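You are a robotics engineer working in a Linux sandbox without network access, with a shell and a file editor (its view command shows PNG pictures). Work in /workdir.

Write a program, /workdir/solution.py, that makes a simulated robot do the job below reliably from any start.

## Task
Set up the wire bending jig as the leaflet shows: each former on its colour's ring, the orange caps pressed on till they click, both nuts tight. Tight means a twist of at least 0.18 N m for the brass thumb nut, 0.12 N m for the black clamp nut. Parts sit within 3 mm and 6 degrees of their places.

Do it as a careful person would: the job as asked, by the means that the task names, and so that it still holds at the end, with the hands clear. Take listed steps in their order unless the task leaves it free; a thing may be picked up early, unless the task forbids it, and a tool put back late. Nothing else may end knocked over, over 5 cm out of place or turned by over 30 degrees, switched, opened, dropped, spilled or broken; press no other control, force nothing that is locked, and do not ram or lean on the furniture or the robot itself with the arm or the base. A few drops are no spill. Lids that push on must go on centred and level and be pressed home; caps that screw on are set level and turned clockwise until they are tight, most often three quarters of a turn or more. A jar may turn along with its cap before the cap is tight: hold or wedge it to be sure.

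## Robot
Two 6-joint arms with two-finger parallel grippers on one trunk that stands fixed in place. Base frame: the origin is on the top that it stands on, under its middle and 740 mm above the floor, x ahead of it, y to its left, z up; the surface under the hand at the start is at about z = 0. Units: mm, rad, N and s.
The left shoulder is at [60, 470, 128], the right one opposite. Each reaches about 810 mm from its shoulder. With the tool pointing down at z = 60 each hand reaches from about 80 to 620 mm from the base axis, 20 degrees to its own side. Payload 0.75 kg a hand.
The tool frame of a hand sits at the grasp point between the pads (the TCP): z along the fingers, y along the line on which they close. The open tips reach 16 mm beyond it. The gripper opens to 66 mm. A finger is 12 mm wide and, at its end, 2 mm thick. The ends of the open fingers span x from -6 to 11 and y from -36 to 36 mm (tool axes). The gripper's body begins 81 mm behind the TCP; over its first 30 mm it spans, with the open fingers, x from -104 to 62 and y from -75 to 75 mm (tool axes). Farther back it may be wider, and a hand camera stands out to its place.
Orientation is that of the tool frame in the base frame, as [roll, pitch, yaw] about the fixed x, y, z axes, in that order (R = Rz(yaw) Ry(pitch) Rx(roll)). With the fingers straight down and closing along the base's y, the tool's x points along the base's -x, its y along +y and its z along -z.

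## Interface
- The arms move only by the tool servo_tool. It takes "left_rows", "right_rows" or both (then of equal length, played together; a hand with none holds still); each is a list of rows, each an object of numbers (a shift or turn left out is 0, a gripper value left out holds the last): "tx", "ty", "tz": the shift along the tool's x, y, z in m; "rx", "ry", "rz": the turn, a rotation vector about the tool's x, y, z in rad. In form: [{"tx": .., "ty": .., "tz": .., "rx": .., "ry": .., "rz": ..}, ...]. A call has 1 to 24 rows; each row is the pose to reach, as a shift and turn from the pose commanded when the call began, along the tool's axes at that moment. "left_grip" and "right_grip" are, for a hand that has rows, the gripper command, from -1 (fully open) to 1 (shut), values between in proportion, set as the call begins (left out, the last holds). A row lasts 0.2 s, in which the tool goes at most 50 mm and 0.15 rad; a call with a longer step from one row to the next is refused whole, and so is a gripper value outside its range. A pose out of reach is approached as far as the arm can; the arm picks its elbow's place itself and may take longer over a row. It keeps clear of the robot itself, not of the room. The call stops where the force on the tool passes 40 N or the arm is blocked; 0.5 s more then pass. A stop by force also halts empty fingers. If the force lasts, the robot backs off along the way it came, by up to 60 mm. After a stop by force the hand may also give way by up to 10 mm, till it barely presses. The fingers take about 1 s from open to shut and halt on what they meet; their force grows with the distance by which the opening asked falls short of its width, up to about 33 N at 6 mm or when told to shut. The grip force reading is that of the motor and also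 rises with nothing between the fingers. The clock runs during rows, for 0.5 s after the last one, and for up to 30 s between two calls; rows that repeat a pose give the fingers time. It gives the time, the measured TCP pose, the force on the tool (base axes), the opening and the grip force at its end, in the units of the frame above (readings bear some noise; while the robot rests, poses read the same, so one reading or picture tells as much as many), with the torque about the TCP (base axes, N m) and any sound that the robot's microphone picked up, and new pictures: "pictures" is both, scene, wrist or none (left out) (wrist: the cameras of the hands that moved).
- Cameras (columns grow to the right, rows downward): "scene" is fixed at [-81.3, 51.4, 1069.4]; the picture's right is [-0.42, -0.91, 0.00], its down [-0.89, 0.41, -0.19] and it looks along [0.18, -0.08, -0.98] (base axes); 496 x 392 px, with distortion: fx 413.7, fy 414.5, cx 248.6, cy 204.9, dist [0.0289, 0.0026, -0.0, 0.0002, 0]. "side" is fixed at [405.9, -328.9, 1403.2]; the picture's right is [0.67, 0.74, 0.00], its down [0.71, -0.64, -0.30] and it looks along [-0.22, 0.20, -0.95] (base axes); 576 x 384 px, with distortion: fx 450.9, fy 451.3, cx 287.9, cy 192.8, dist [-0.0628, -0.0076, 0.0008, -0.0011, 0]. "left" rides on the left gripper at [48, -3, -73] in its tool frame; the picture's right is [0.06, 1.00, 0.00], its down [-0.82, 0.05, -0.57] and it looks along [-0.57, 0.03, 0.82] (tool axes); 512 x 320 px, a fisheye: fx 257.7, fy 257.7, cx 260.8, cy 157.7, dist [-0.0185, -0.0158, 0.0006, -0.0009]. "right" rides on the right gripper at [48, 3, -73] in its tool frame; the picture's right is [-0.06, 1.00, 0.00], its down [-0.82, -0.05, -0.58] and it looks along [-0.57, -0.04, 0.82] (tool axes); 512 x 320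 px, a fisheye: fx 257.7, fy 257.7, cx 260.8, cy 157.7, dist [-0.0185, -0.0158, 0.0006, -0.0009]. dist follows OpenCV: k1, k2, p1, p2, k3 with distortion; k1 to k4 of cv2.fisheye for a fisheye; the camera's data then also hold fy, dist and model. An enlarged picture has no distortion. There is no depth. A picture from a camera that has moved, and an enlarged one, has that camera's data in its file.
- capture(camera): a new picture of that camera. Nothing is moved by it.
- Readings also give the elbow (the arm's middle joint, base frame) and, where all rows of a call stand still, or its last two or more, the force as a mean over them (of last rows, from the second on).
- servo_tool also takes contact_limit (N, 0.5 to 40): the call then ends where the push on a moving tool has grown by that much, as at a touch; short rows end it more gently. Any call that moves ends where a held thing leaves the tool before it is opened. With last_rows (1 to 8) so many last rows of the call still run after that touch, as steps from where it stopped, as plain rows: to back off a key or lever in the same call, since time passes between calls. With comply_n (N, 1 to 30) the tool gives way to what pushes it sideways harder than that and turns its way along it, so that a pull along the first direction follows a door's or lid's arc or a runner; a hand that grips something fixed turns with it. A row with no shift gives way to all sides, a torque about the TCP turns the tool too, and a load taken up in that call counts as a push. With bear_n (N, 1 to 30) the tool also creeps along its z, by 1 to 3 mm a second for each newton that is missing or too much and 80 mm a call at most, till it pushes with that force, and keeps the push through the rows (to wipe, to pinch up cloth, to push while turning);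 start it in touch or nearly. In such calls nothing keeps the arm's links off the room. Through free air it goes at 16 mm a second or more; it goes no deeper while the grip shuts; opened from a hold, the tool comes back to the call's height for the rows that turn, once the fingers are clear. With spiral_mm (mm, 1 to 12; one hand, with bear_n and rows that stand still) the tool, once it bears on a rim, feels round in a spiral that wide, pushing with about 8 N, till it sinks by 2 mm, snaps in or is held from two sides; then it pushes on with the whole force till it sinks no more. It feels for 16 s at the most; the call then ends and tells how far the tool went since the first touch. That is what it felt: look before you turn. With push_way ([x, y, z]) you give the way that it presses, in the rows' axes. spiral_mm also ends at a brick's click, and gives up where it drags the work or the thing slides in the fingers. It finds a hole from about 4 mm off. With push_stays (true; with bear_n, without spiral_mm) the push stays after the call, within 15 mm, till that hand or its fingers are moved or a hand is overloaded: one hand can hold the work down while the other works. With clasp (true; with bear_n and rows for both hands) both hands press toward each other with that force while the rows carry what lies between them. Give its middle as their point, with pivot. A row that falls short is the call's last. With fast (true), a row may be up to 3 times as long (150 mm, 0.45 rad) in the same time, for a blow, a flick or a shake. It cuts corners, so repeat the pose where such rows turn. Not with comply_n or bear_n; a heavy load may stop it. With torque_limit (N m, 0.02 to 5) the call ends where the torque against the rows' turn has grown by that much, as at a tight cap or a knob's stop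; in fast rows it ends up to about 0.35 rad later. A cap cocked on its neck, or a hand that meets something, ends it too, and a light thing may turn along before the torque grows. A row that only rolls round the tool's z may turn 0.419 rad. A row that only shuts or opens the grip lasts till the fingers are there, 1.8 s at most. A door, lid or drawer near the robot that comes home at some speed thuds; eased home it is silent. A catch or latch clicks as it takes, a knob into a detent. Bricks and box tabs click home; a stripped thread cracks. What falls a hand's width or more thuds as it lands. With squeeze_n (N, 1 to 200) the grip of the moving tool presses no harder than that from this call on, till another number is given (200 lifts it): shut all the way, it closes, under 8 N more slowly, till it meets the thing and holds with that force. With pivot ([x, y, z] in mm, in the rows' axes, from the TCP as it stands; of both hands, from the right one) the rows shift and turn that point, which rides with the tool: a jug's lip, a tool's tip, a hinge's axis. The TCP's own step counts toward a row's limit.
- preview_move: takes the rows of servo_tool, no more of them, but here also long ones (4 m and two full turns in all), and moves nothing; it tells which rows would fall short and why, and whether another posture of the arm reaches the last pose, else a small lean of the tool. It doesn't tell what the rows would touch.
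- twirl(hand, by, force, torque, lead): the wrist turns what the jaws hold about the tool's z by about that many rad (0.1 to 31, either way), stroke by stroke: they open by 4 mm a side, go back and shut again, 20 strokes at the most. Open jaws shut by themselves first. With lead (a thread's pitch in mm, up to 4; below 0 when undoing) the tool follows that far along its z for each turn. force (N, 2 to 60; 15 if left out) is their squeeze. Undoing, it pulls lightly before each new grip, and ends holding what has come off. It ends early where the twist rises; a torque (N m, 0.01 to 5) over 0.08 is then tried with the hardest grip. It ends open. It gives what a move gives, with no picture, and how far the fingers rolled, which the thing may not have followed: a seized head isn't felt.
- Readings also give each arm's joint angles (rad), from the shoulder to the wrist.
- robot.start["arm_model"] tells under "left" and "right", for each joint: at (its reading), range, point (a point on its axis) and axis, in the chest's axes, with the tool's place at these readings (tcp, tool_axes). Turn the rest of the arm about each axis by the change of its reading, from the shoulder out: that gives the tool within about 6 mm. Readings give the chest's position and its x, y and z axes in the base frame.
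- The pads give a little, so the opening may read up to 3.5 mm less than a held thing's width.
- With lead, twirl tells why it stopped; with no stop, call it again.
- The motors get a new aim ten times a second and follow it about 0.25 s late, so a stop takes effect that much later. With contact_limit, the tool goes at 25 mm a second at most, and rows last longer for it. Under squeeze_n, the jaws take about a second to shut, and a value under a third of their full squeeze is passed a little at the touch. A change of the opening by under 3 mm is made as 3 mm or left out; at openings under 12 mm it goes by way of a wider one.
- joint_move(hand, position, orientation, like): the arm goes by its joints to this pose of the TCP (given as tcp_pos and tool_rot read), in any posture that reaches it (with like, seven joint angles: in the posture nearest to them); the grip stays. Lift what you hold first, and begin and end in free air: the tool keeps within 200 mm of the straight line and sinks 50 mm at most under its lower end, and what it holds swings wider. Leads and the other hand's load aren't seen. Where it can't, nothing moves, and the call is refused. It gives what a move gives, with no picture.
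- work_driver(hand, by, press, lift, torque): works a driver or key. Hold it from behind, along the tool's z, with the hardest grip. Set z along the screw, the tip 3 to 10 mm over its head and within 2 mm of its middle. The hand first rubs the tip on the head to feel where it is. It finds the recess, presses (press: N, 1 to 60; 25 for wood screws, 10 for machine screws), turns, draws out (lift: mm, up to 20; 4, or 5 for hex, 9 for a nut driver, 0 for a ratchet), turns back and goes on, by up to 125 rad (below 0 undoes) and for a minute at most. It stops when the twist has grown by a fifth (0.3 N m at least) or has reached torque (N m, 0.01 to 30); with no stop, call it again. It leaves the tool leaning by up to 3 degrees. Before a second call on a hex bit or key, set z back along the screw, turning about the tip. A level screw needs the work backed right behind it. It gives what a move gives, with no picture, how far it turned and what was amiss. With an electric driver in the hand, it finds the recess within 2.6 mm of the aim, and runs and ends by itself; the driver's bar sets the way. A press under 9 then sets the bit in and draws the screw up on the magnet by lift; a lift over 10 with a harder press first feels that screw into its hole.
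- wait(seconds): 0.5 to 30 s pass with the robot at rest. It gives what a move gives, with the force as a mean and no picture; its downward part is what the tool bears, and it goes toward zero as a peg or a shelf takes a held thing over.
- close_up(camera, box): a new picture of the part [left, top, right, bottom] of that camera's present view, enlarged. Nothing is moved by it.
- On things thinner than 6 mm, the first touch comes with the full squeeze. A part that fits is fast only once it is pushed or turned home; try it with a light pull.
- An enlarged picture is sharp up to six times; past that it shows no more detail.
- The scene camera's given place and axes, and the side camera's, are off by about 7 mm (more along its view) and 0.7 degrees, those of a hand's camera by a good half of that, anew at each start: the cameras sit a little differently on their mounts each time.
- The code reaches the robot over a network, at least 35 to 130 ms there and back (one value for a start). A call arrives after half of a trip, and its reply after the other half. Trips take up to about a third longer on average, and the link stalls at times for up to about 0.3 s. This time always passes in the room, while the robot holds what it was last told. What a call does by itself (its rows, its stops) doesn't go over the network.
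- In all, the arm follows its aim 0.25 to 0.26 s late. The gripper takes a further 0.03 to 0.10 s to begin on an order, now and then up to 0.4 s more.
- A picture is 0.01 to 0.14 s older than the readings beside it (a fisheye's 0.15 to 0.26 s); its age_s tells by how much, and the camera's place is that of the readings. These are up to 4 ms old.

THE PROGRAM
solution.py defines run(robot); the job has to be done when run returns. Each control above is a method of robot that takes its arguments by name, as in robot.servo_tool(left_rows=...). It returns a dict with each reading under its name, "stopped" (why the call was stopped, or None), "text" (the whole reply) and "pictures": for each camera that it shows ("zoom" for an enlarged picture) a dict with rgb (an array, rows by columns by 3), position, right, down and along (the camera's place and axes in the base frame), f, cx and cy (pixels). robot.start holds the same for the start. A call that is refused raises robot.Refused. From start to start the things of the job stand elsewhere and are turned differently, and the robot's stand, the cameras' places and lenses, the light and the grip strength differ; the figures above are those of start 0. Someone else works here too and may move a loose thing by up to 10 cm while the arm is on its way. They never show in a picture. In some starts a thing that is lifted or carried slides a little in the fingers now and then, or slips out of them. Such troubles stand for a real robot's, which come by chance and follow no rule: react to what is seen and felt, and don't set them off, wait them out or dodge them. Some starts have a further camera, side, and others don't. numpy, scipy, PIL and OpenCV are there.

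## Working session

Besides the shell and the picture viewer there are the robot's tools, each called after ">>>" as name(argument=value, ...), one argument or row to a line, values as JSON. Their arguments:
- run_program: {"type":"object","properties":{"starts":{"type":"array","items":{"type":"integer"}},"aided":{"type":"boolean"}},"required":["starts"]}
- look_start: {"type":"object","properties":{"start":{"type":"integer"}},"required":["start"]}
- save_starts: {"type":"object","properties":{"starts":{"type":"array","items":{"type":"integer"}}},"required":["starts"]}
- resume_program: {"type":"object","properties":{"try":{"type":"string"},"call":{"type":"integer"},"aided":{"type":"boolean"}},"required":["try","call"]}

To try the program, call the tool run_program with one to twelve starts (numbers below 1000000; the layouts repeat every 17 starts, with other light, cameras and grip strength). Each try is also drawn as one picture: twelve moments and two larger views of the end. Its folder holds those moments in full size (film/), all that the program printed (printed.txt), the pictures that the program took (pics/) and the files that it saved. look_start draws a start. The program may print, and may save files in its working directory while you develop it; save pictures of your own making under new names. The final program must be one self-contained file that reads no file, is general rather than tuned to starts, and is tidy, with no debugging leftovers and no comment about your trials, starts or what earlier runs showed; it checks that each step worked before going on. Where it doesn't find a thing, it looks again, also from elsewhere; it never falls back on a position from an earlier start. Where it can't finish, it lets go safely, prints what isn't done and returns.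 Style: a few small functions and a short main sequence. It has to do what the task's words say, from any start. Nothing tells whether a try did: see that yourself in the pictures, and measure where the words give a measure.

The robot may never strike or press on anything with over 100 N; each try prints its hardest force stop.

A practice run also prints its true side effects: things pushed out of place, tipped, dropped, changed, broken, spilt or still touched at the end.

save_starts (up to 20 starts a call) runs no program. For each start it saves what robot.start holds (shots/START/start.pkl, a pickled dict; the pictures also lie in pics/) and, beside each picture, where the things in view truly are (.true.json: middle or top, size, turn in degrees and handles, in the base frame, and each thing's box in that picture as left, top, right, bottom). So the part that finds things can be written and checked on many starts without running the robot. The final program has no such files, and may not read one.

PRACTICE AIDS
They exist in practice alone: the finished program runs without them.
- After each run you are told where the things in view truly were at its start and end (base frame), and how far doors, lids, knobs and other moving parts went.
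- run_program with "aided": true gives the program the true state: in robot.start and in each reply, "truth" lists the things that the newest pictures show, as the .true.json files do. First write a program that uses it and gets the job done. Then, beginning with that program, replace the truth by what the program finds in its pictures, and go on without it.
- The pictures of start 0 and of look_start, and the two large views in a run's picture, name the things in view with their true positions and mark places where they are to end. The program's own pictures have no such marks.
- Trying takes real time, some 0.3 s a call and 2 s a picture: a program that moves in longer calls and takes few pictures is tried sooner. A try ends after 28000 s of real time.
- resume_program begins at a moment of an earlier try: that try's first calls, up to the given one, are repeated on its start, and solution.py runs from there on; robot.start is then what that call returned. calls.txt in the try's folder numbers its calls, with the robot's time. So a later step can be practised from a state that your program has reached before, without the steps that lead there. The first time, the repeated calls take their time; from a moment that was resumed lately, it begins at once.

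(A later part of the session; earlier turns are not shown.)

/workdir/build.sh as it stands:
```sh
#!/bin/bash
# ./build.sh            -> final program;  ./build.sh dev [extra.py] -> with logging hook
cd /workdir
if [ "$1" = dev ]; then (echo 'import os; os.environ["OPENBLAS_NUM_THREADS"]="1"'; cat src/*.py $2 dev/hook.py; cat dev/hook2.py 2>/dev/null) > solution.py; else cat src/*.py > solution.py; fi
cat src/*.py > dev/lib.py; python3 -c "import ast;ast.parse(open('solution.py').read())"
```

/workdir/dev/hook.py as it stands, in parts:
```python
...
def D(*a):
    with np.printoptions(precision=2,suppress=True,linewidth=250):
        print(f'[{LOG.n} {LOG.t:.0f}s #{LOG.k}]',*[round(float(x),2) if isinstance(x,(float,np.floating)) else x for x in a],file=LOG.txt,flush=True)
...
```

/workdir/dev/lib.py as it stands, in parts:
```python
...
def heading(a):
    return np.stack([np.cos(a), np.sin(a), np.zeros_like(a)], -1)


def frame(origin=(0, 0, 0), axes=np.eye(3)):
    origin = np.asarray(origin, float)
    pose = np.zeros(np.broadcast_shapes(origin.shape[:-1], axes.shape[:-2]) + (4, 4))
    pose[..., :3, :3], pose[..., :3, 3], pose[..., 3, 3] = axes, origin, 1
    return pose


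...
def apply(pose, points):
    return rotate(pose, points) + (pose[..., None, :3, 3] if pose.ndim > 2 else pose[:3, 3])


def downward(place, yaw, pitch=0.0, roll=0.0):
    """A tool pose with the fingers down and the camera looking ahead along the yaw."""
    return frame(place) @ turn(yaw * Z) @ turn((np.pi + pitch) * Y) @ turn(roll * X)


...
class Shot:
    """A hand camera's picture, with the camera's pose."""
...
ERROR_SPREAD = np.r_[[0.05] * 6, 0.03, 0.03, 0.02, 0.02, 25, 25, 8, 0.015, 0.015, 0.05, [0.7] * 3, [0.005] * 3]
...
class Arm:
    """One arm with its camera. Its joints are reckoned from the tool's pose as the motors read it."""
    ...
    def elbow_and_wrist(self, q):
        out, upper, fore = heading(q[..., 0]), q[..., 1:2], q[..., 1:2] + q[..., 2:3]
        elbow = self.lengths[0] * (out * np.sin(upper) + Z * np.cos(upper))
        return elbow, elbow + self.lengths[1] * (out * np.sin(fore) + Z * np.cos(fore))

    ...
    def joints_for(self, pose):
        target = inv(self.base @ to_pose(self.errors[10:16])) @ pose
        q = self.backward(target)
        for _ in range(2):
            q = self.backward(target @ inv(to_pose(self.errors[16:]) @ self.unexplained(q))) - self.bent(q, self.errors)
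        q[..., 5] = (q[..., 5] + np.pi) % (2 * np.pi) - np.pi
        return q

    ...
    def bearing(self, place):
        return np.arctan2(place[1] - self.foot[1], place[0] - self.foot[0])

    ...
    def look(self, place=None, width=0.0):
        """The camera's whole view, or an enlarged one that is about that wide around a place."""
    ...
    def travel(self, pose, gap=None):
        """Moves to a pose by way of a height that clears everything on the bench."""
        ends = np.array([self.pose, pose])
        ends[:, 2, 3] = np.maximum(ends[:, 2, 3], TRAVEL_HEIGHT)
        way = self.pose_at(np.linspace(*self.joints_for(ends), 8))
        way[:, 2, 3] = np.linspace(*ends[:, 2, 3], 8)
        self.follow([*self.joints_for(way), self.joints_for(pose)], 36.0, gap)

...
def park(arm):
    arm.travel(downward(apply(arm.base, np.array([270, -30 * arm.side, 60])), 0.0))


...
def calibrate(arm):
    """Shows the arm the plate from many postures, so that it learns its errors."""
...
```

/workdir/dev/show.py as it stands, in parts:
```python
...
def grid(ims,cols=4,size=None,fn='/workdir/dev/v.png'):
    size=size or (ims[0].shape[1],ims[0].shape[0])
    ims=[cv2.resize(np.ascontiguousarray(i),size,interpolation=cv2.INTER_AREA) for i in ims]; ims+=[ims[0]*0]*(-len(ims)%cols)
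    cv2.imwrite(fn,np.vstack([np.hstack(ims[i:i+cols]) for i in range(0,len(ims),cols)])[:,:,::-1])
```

```bash
cd /workdir && cat runs/007_start0/dev.txt runs/007_start4/dev.txt | cut -c1-260; du -sh runs/007_start0; df -h /workdir
```

```text
[3 6s #1] plate 1.34 [-6.1  23.94 -6.29  4.45  2.66 -0.77]
[7 10s #3] mount [-4.1   3.8   0.96 -0.   -0.    0.  ]
[9 12s #4] plate 0.53 [ 0.19  6.42  1.58  0.43 -0.04 -0.53]
[11 15s #5] plate 1.04 [-0.59  0.61  0.3   0.03 -0.57  0.03]
[13 18s #6] plate 0.57 [-1.07  0.9   0.03  0.22  0.01 -0.29]
[15 21s #7] plate 0.52 [ 0.9   0.58  0.59  0.3   0.26 -0.07]
[17 24s #8] plate 0.77 [-0.39  0.92 -0.24  0.04 -0.36  0.05]
[19 28s #9] plate 1.23 [-0.81  0.17  0.71 -0.07 -0.25  0.02]
[21 30s #10] plate 1.2 [-1.72  0.47  0.16  0.05 -0.11  0.08]
[23 32s #11] plate 1.7 [-1.37 -0.65  0.24  0.02 -0.1   0.01]
[23 32s #11] left errors [ 0.31 -0.04  0.25 -1.95 -0.19 -0.64  0.01 -0.3   0.11  0.09  0.49  1.01 -0.33 -0.33 -0.51  0.31  0.08  1.09  1.02  0.56 -0.68 -0.07] foot [ 58.52 474.37 125.28]
[74 112s #36] plate 1.72 [ 0.94  8.07  3.52  4.07 -2.22 -2.94]
[78 117s #38] mount [ 2.49  2.29 -0.37  0.    0.    0.  ]
[80 119s #39] plate 0.44 [-1.18 -4.56  1.39  0.25  0.81  0.07]
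[82 121s #40] plate 0.85 [-0.4  -0.29 -0.24  0.69  0.2   0.33]
[84 124s #41] plate 0.49 [-1.49 -1.21 -0.87 -0.04  0.22  0.08]
[86 127s #42] plate 0.58 [-0.25 -1.4  -0.56 -0.89  0.59 -0.55]
[88 131s #43] plate 0.66 [ 0.73  0.23  0.18  0.23  0.03 -0.17]
[90 134s #44] plate 1.07 [-0.79  0.41  2.16 -0.   -0.38 -0.21]
[92 136s #45] plate 1.17 [-1.74 -1.63  2.3  -0.65 -0.21 -0.1 ]
[94 138s #46] plate 1.65 [-2.02  0.72  3.32 -0.55 -0.31  0.02]
[94 138s #46] right errors [ 0.78  0.01 -0.02 -1.14  0.13  0.09  0.05  0.51  0.61  0.32  0.76 -0.05  0.02  0.31 -0.37  0.79  0.31 -0.32  1.8  -0.86  0.24  0.01] foot [  64.87 -465.1   128.02]
[3 7s #1] plate 1.48 [  1.15 -10.98  -0.55  -2.64  -0.56   0.54]
[7 12s #3] mount [ 0.08  5.06  6.62 -0.    0.   -0.02]
[9 14s #4] plate 0.61 [ 5.6   1.1   1.6  -0.23  0.28 -0.35]
[11 16s #5] plate 1.01 [-1.56  0.6   2.84 -0.6  -0.73 -0.16]
[13 19s #6] plate 0.59 [-2.51  0.74 -3.27  0.85 -0.05 -0.55]
[15 22s #7] plate 0.59 [ 0.42  2.5   0.44 -0.1   0.05  0.12]
[17 26s #8] plate 0.85 [-0.17  0.76  0.5   0.21  0.06  0.  ]
[19 29s #9] plate 1.23 [-0.62 -0.56  0.61 -0.2  -0.3  -0.07]
[21 31s #10] plate 1.28 [-1.81 -0.27 -1.84 -0.3  -0.32 -0.07]
[23 34s #11] plate 1.88 [-2.01 -1.13 -1.32 -0.2   0.17  0.24]
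[23 34s #11] left errors [-0.6  -0.33 -0.15  0.43  0.54 -0.65 -0.48  0.62  0.12  0.2   0.63 -0.21 -0.23  1.44  0.1  -0.6  -0.26  1.16  0.64 -0.   -1.11 -0.07] foot [ 67.62 468.42 126.1 ]
[74 113s #36] plate 1.74 [ 8.89  8.04  4.93  3.72 -3.27 -2.47]
[78 118s #38] mount [ 2.29  3.53 -0.41 -0.    0.    0.02]
[80 120s #39] plate 0.44 [ 1.27 -0.88 -0.03  0.23 -0.2  -0.65]
[82 122s #40] plate 0.89 [-0.31  1.39 -0.15  0.3  -0.2   0.25]
[84 125s #41] plate 0.48 [-0.54 -1.31  0.9  -0.1   0.1   0.01]
[86 128s #42] plate 0.57 [ 0.1  -1.01 -0.14 -0.79  0.32 -0.66]
[88 131s #43] plate 0.67 [ 0.    0.93 -0.16 -0.05  0.05 -0.12]
[90 135s #44] plate 1.09 [-0.76  0.57  1.99  0.01 -0.41 -0.13]
[92 137s #45] plate 1.22 [-2.13 -1.78  1.56 -0.1  -0.19 -0.13]
[94 139s #46] plate 1.68 [-1.5   0.84  2.91 -0.54 -0.06 -0.08]
[94 139s #46] right errors [ 0.39 -0.37 -0.02 -1.86 -0.18 -0.6   0.26  0.71  0.55  0.14 -0.47  0.3  -0.1   0.57  0.33  0.39  0.29 -0.    1.49 -1.63 -0.22 -0.06] foot [  64.24 -463.71  127.07]
40M	runs/007_start0
Filesystem      Size  Used Avail Use% Mounted on
/dev/vda        252G  1.9G   80G   3% /
```

```bash
cd /workdir && cat > dev/logs.py <<'E'
import pickle,sys,cv2,numpy as np
sys.path.insert(0,'/workdir/dev')
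import lib
def stream(run):
    with open(f'/workdir/runs/{run}/log.pkl','rb') as f:
        while True:
            try: yield pickle.load(f)
            except (EOFError,pickle.UnpicklingError): return
def mk(d):
    data={**d['data'],'rgb':cv2.imdecode(d['data']['rgb'],1)}
    s=lib.Shot(data,d['tool'],d['mount'],d['gap'],d['white']); s.k=d['k']; s.arm=d['arm']; s.place=d['place']; s.truth=d['truth']; s.tag=d['tag']; s.n=d['n']
    if 'tracked' in d: s.pose=d['tracked']
    return s
def raw(run):
    out={};start=None
    for kind,n,tag,d in stream(run):
        if kind=='start': start=d
        if kind=='shot': d['tag']=tag; d['n']=n; out[d['k']]=d
        if kind=='tracked' and d[0] in out: out[d[0]]['tracked']=d[1]
    return start,out
def shots(run,pred=lambda d:True):
    start,out=raw(run)
    return start,[mk(d) for d in out.values() if pred(d)]
def centre(start):
    C=np.array([t['centre'] for t in start['truth'] if 'plate' in t['name']][0],float); C[2]=0; return C
E
python3 -c "
import sys; sys.path.insert(0,'dev')
from logs import *; from show import grid
st,sh=shots('007_start0',lambda d:d['tag']=='survey')
grid([s.data['rgb'] for s in sh],3)
print(st['truth'][1])
"
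```

```text
{'name': 'gold wire spool', 'centre': [370.0, 379.0, 22.0], 'size': [54.0, 51.0, 30.0], 'yaw': -62.0, 'tilt': 18, 'foot_top_z': [-3.0, 48.0]}
```

View /workdir/dev/v.png

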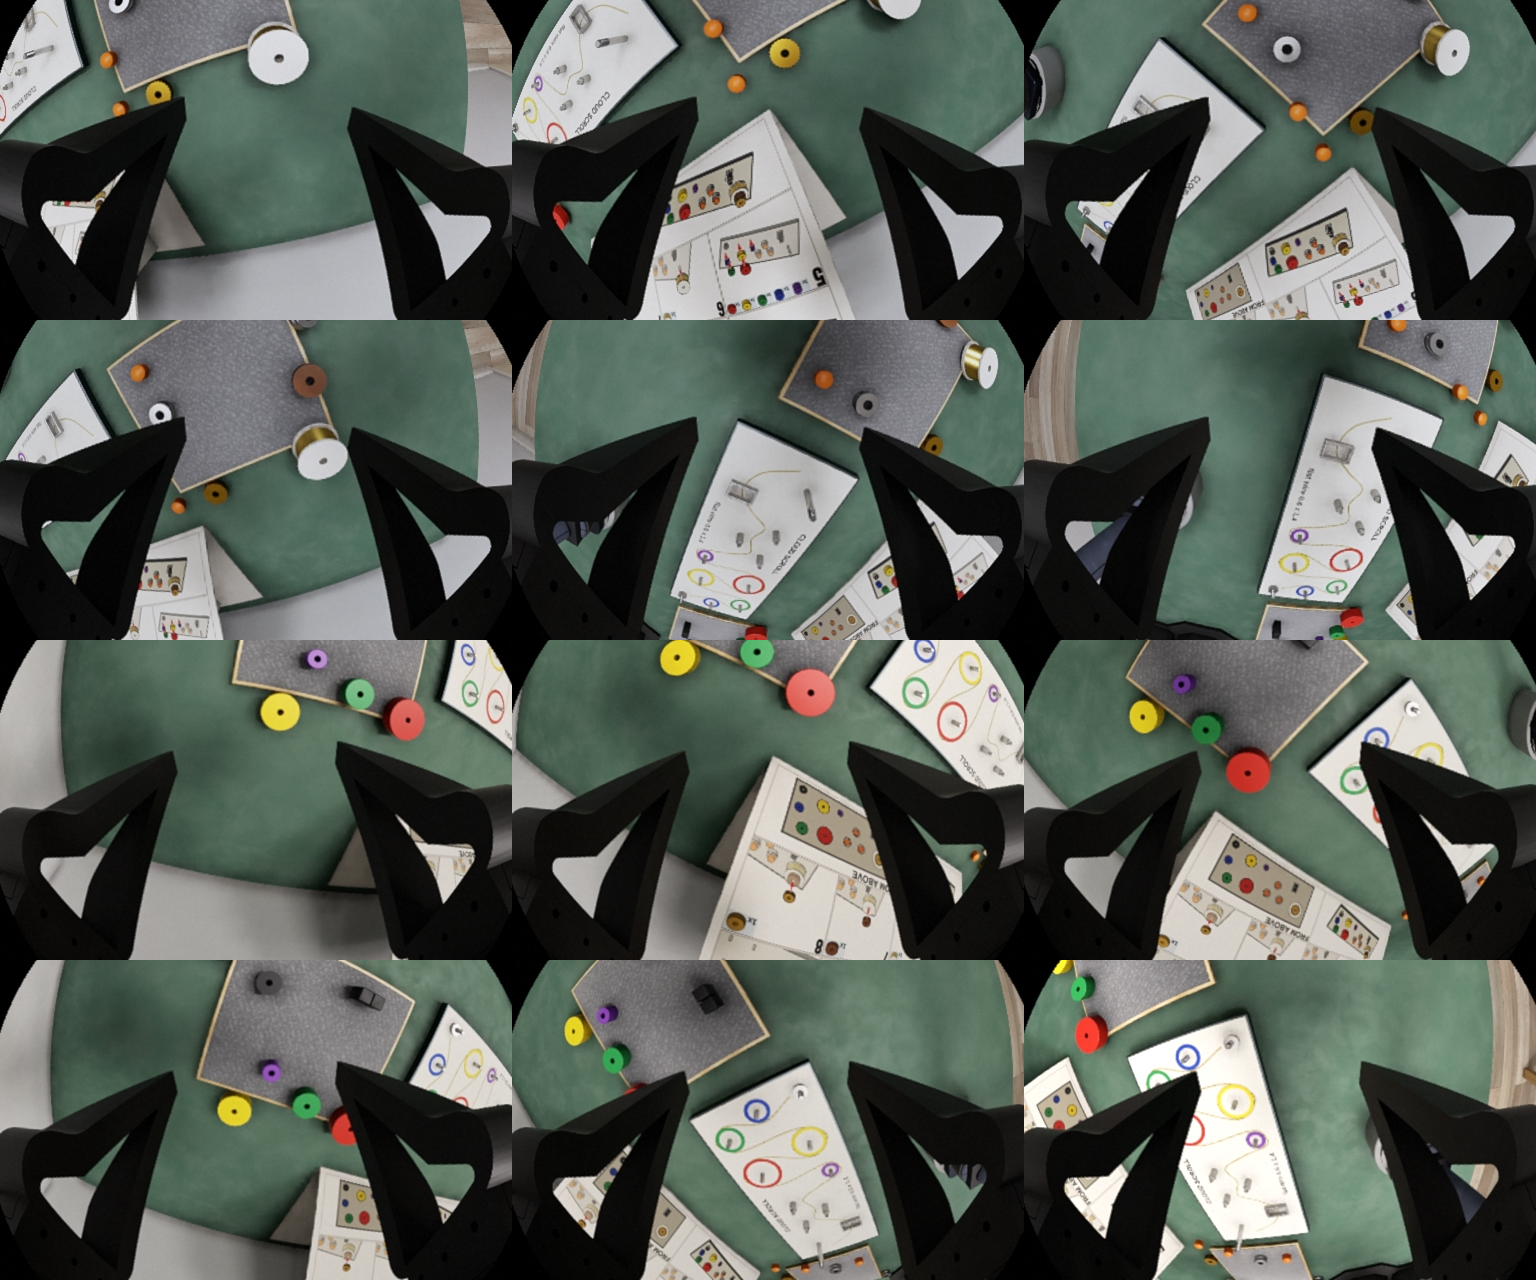

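```bash
cd /workdir && python3 -c "
import sys; sys.path.insert(0,'dev')
from logs import *; from show import grid
st,sh=shots('007_start0',lambda d:d['tag'] not in ('survey','cal'))
grid([s.data['rgb'] for s in sh],6,(256,256))
print([len(s.truth) for s in sh])
st,sh=shots('007_start0',lambda d:d['tag'] in ('survey',))
for s in sh[6:]: print([t['name'][:9] for t in s.truth])
"
```

```text
[16, 16, 16, 16, 16, 16, 16, 16, 16, 16, 16, 16, 16, 16, 16, 16, 16, 16, 16, 16, 16, 16, 16, 16, 16, 16, 16, 16, 16, 16]
['wire jig ', 'gold wire', 'brown bra', 'steel rol', 'steel rol', 'steel rol', 'red forme', 'yellow fo', 'green for', 'blue form', 'purple fo', 'slotted w', 'brass thu', 'orange ax', 'orange ax', 'orange ax']
['wire jig ', 'gold wire', 'brown bra', 'steel rol', 'steel rol', 'steel rol', 'red forme', 'yellow fo', 'green for', 'blue form', 'purple fo', 'slotted w', 'brass thu', 'orange ax', 'orange ax', 'orange ax']
['wire jig ', 'gold wire', 'brown bra', 'steel rol', 'steel rol', 'steel rol', 'red forme', 'yellow fo', 'green for', 'blue form', 'purple fo', 'slotted w', 'brass thu', 'orange ax', 'orange ax', 'orange ax']
['wire jig ', 'gold wire', 'brown bra', 'steel rol', 'steel rol', 'steel rol', 'red forme', 'yellow fo', 'green for', 'blue form', 'purple fo', 'slotted w', 'brass thu', 'orange ax', 'orange ax', 'orange ax']
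['wire jig ', 'gold wire', 'brown bra', 'steel rol', 'steel rol', 'steel rol', 'red forme', 'yellow fo', 'green for', 'blue form', 'purple fo', 'slotted w', 'brass thu', 'orange ax', 'orange ax', 'orange ax']
['wire jig ', 'gold wire', 'brown bra', 'steel rol', 'steel rol', 'steel rol', 'red forme', 'yellow fo', 'green for', 'blue form', 'purple fo', 'slotted w', 'brass thu', 'orange ax', 'orange ax', 'orange ax']
```

View /workdir/dev/v.png

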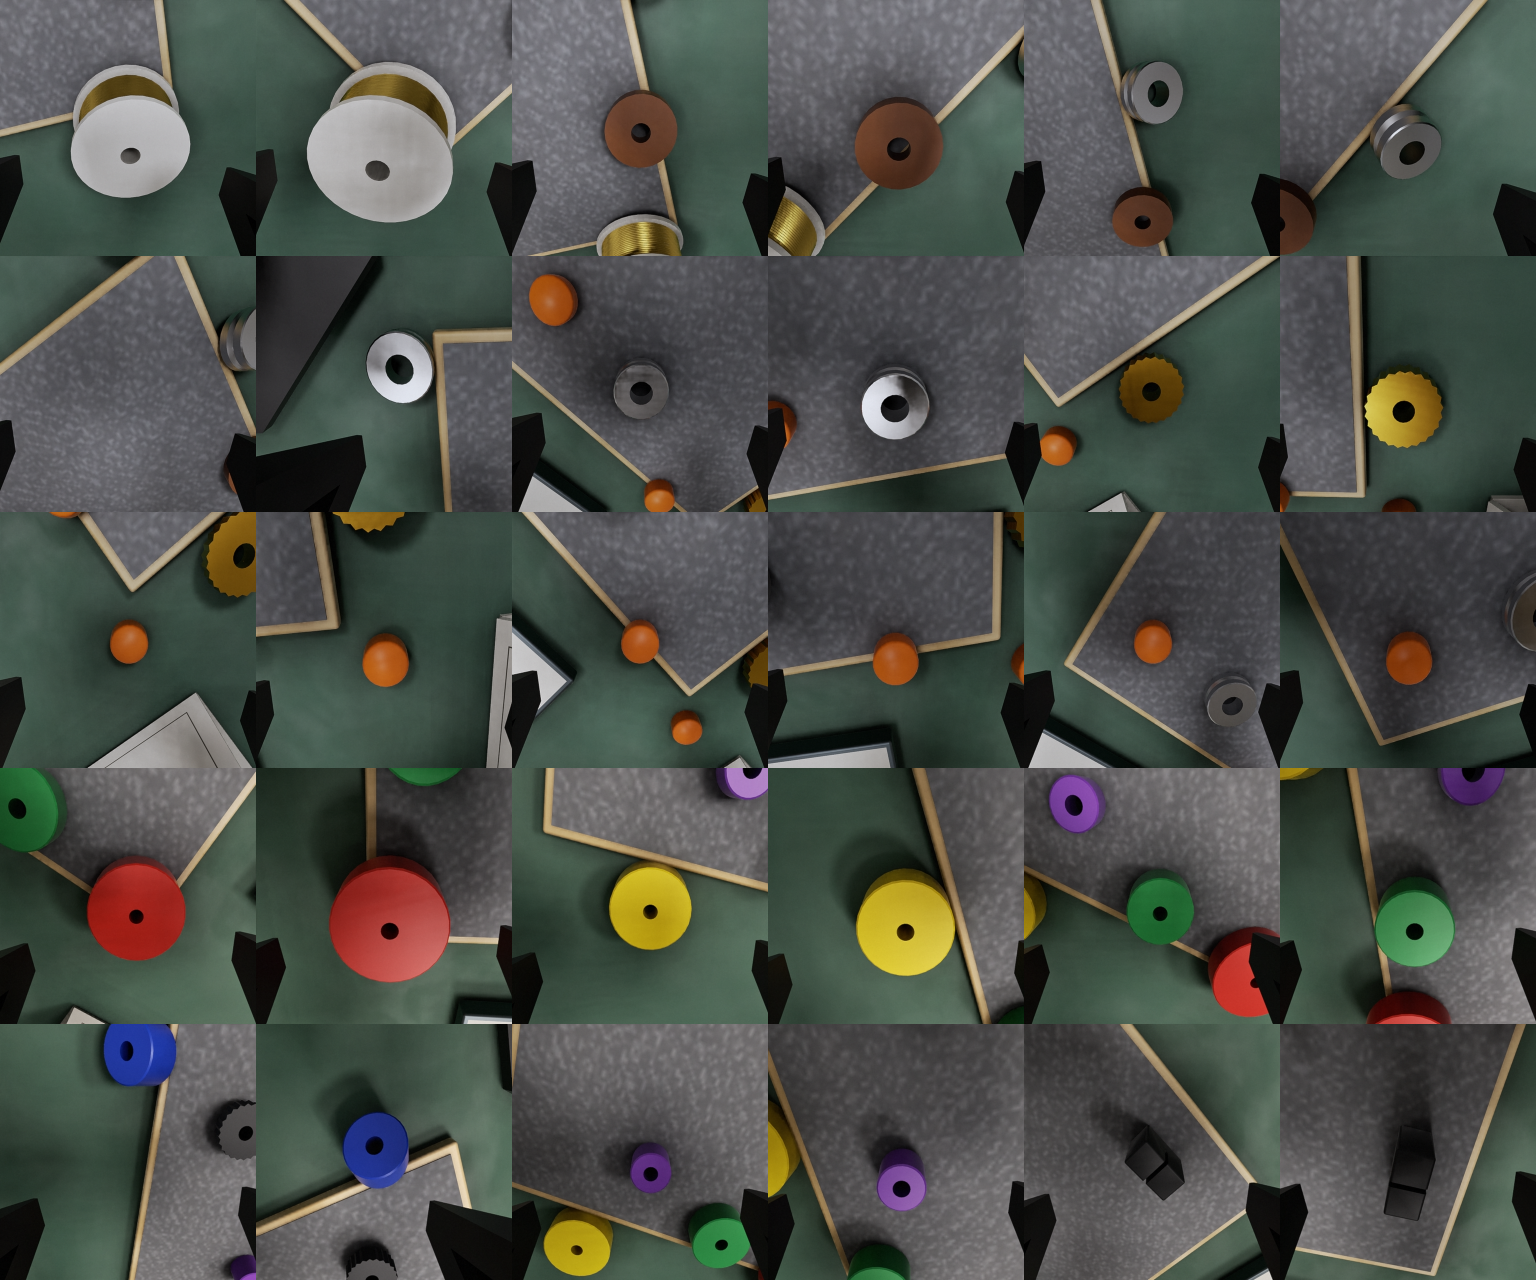

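```bash
cd /workdir && cat > dev/exp_collect.py <<'E'
def run(robot):
    arms=[Arm(robot,'left'),Arm(robot,'right')]
    TR=robot.start['truth']; C=np.array([t['centre'] for t in TR if 'plate' in t['name']][0]); C[2]=0
    park(arms[1])
    for arm in arms:
        robot.tag='cal'; calibrate(arm); D(arm.name,'errors',arm.errors/ERROR_SPREAD, 'foot',arm.foot+C)
        robot.tag='survey'
        for x,y,yaw in ((140,420,1.5),(140,310,1.5),(130,200,1.5),(50,180,1.5),(-40,190,1.5),(-20,280,1.7),(50,300,1.5),(40,410,2.2),(60,470,-2.2),(130,400,-1.5),(30,330,-2.0)):
            p=np.array([x,arm.side*y,150.]); arm.travel(downward(p,arm.side*yaw,.15)); arm.look(); D(arm.joints, apply(arm.base,arm.elbow_and_wrist(arm.joints)[0]))
        todo=[t for t in TR if 'plate' not in t['name'] and (t['centre'][1]-C[1])*arm.side>0]
        for t in todo:
            p=np.array(t['centre'])-C; robot.tag=t['name']
            b=arm.bearing(p); r=norm((p-arm.foot)[:2])
            for s in (-1,1):
                yaw=b+s*(0.9 if r>260 else 2.2)
                arm.travel(downward(p*[1,1,0]-45*heading(yaw)+[0,0,78],yaw)); arm.look(p,95)
        park(arm)
E
./build.sh dev dev/exp_collect.py; python3 -c "
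import sys,pickle; sys.path.insert(0,'dev')
from lib import *
class R: start=pickle.load(open('shots/0/start.pkl','rb'))
a=Arm(R,'right'); print(a.lengths,a.shoulder)
np.set_printoptions(precision=2,suppress=True)
for C in ((230,-5,0),(230,-105,0),(330,-105,0)):
  for nm in ('left','right'):
    a=Arm(R,nm); a.base=frame(a.shoulder-C); out=[]
    for x,y,yaw in ((140,420,1.5),(140,310,1.5),(130,200,1.5),(50,180,1.5),(-40,190,1.5),(-20,280,1.7),(50,300,1.5),(40,410,2.2),(60,470,-2.2),(130,400,-1.5),(30,330,-2.0)):
        q=a.joints_for(downward([x,a.side*y,150],a.side*yaw,.15)); out.append(np.r_[q,apply(a.base,a.elbow_and_wrist(q)[0])])
    print(C,nm,np.min(out,0),np.max(out,0))
"
```

```text
[305.87142724 299.93937721 199.7513204 ] [  60.2 -469.9  127.9]
(230, -5, 0) left [  -1.09   -0.32    1.48   -0.16    1.15   -2.56 -262.55  413.66  417.89] [ -0.08   0.32   2.13   0.15   1.35   2.02 -94.19 526.74 433.81]
(230, -5, 0) right [   0.05   -0.32    1.51   -0.15    1.15   -2.07 -265.43 -520.95  418.03] [   1.08    0.3     2.13    0.16    1.34    2.55  -97.56 -408.64  433.64]
(230, -105, 0) left [  -1.22   -0.16    1.15   -0.15    1.14   -2.82 -210.21  453.56  387.75] [ -0.38   0.56   2.01   0.16   1.41   1.61 -63.54 604.73 433.42]
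(230, -105, 0) right [  -0.36   -0.47    1.71   -0.16    1.18   -2.54 -299.96 -435.41  400.27] [   0.83    0.14    2.22    0.16    1.34    2.3  -130.89 -335.62  433.42]
(330, -105, 0) left [  -0.99    0.12    0.66   -0.15    1.16   -2.62 -236.9   424.89  329.04] [ -0.3    0.85   1.74   0.15   1.54   1.76 -94.98 559.23 431.63]
(330, -105, 0) right [  -0.25   -0.12    1.33   -0.15    1.17   -2.42 -304.72 -390.42  404.94] [   0.56    0.44    1.97    0.16    1.42    2.01 -145.94 -323.59  433.7 ]
```

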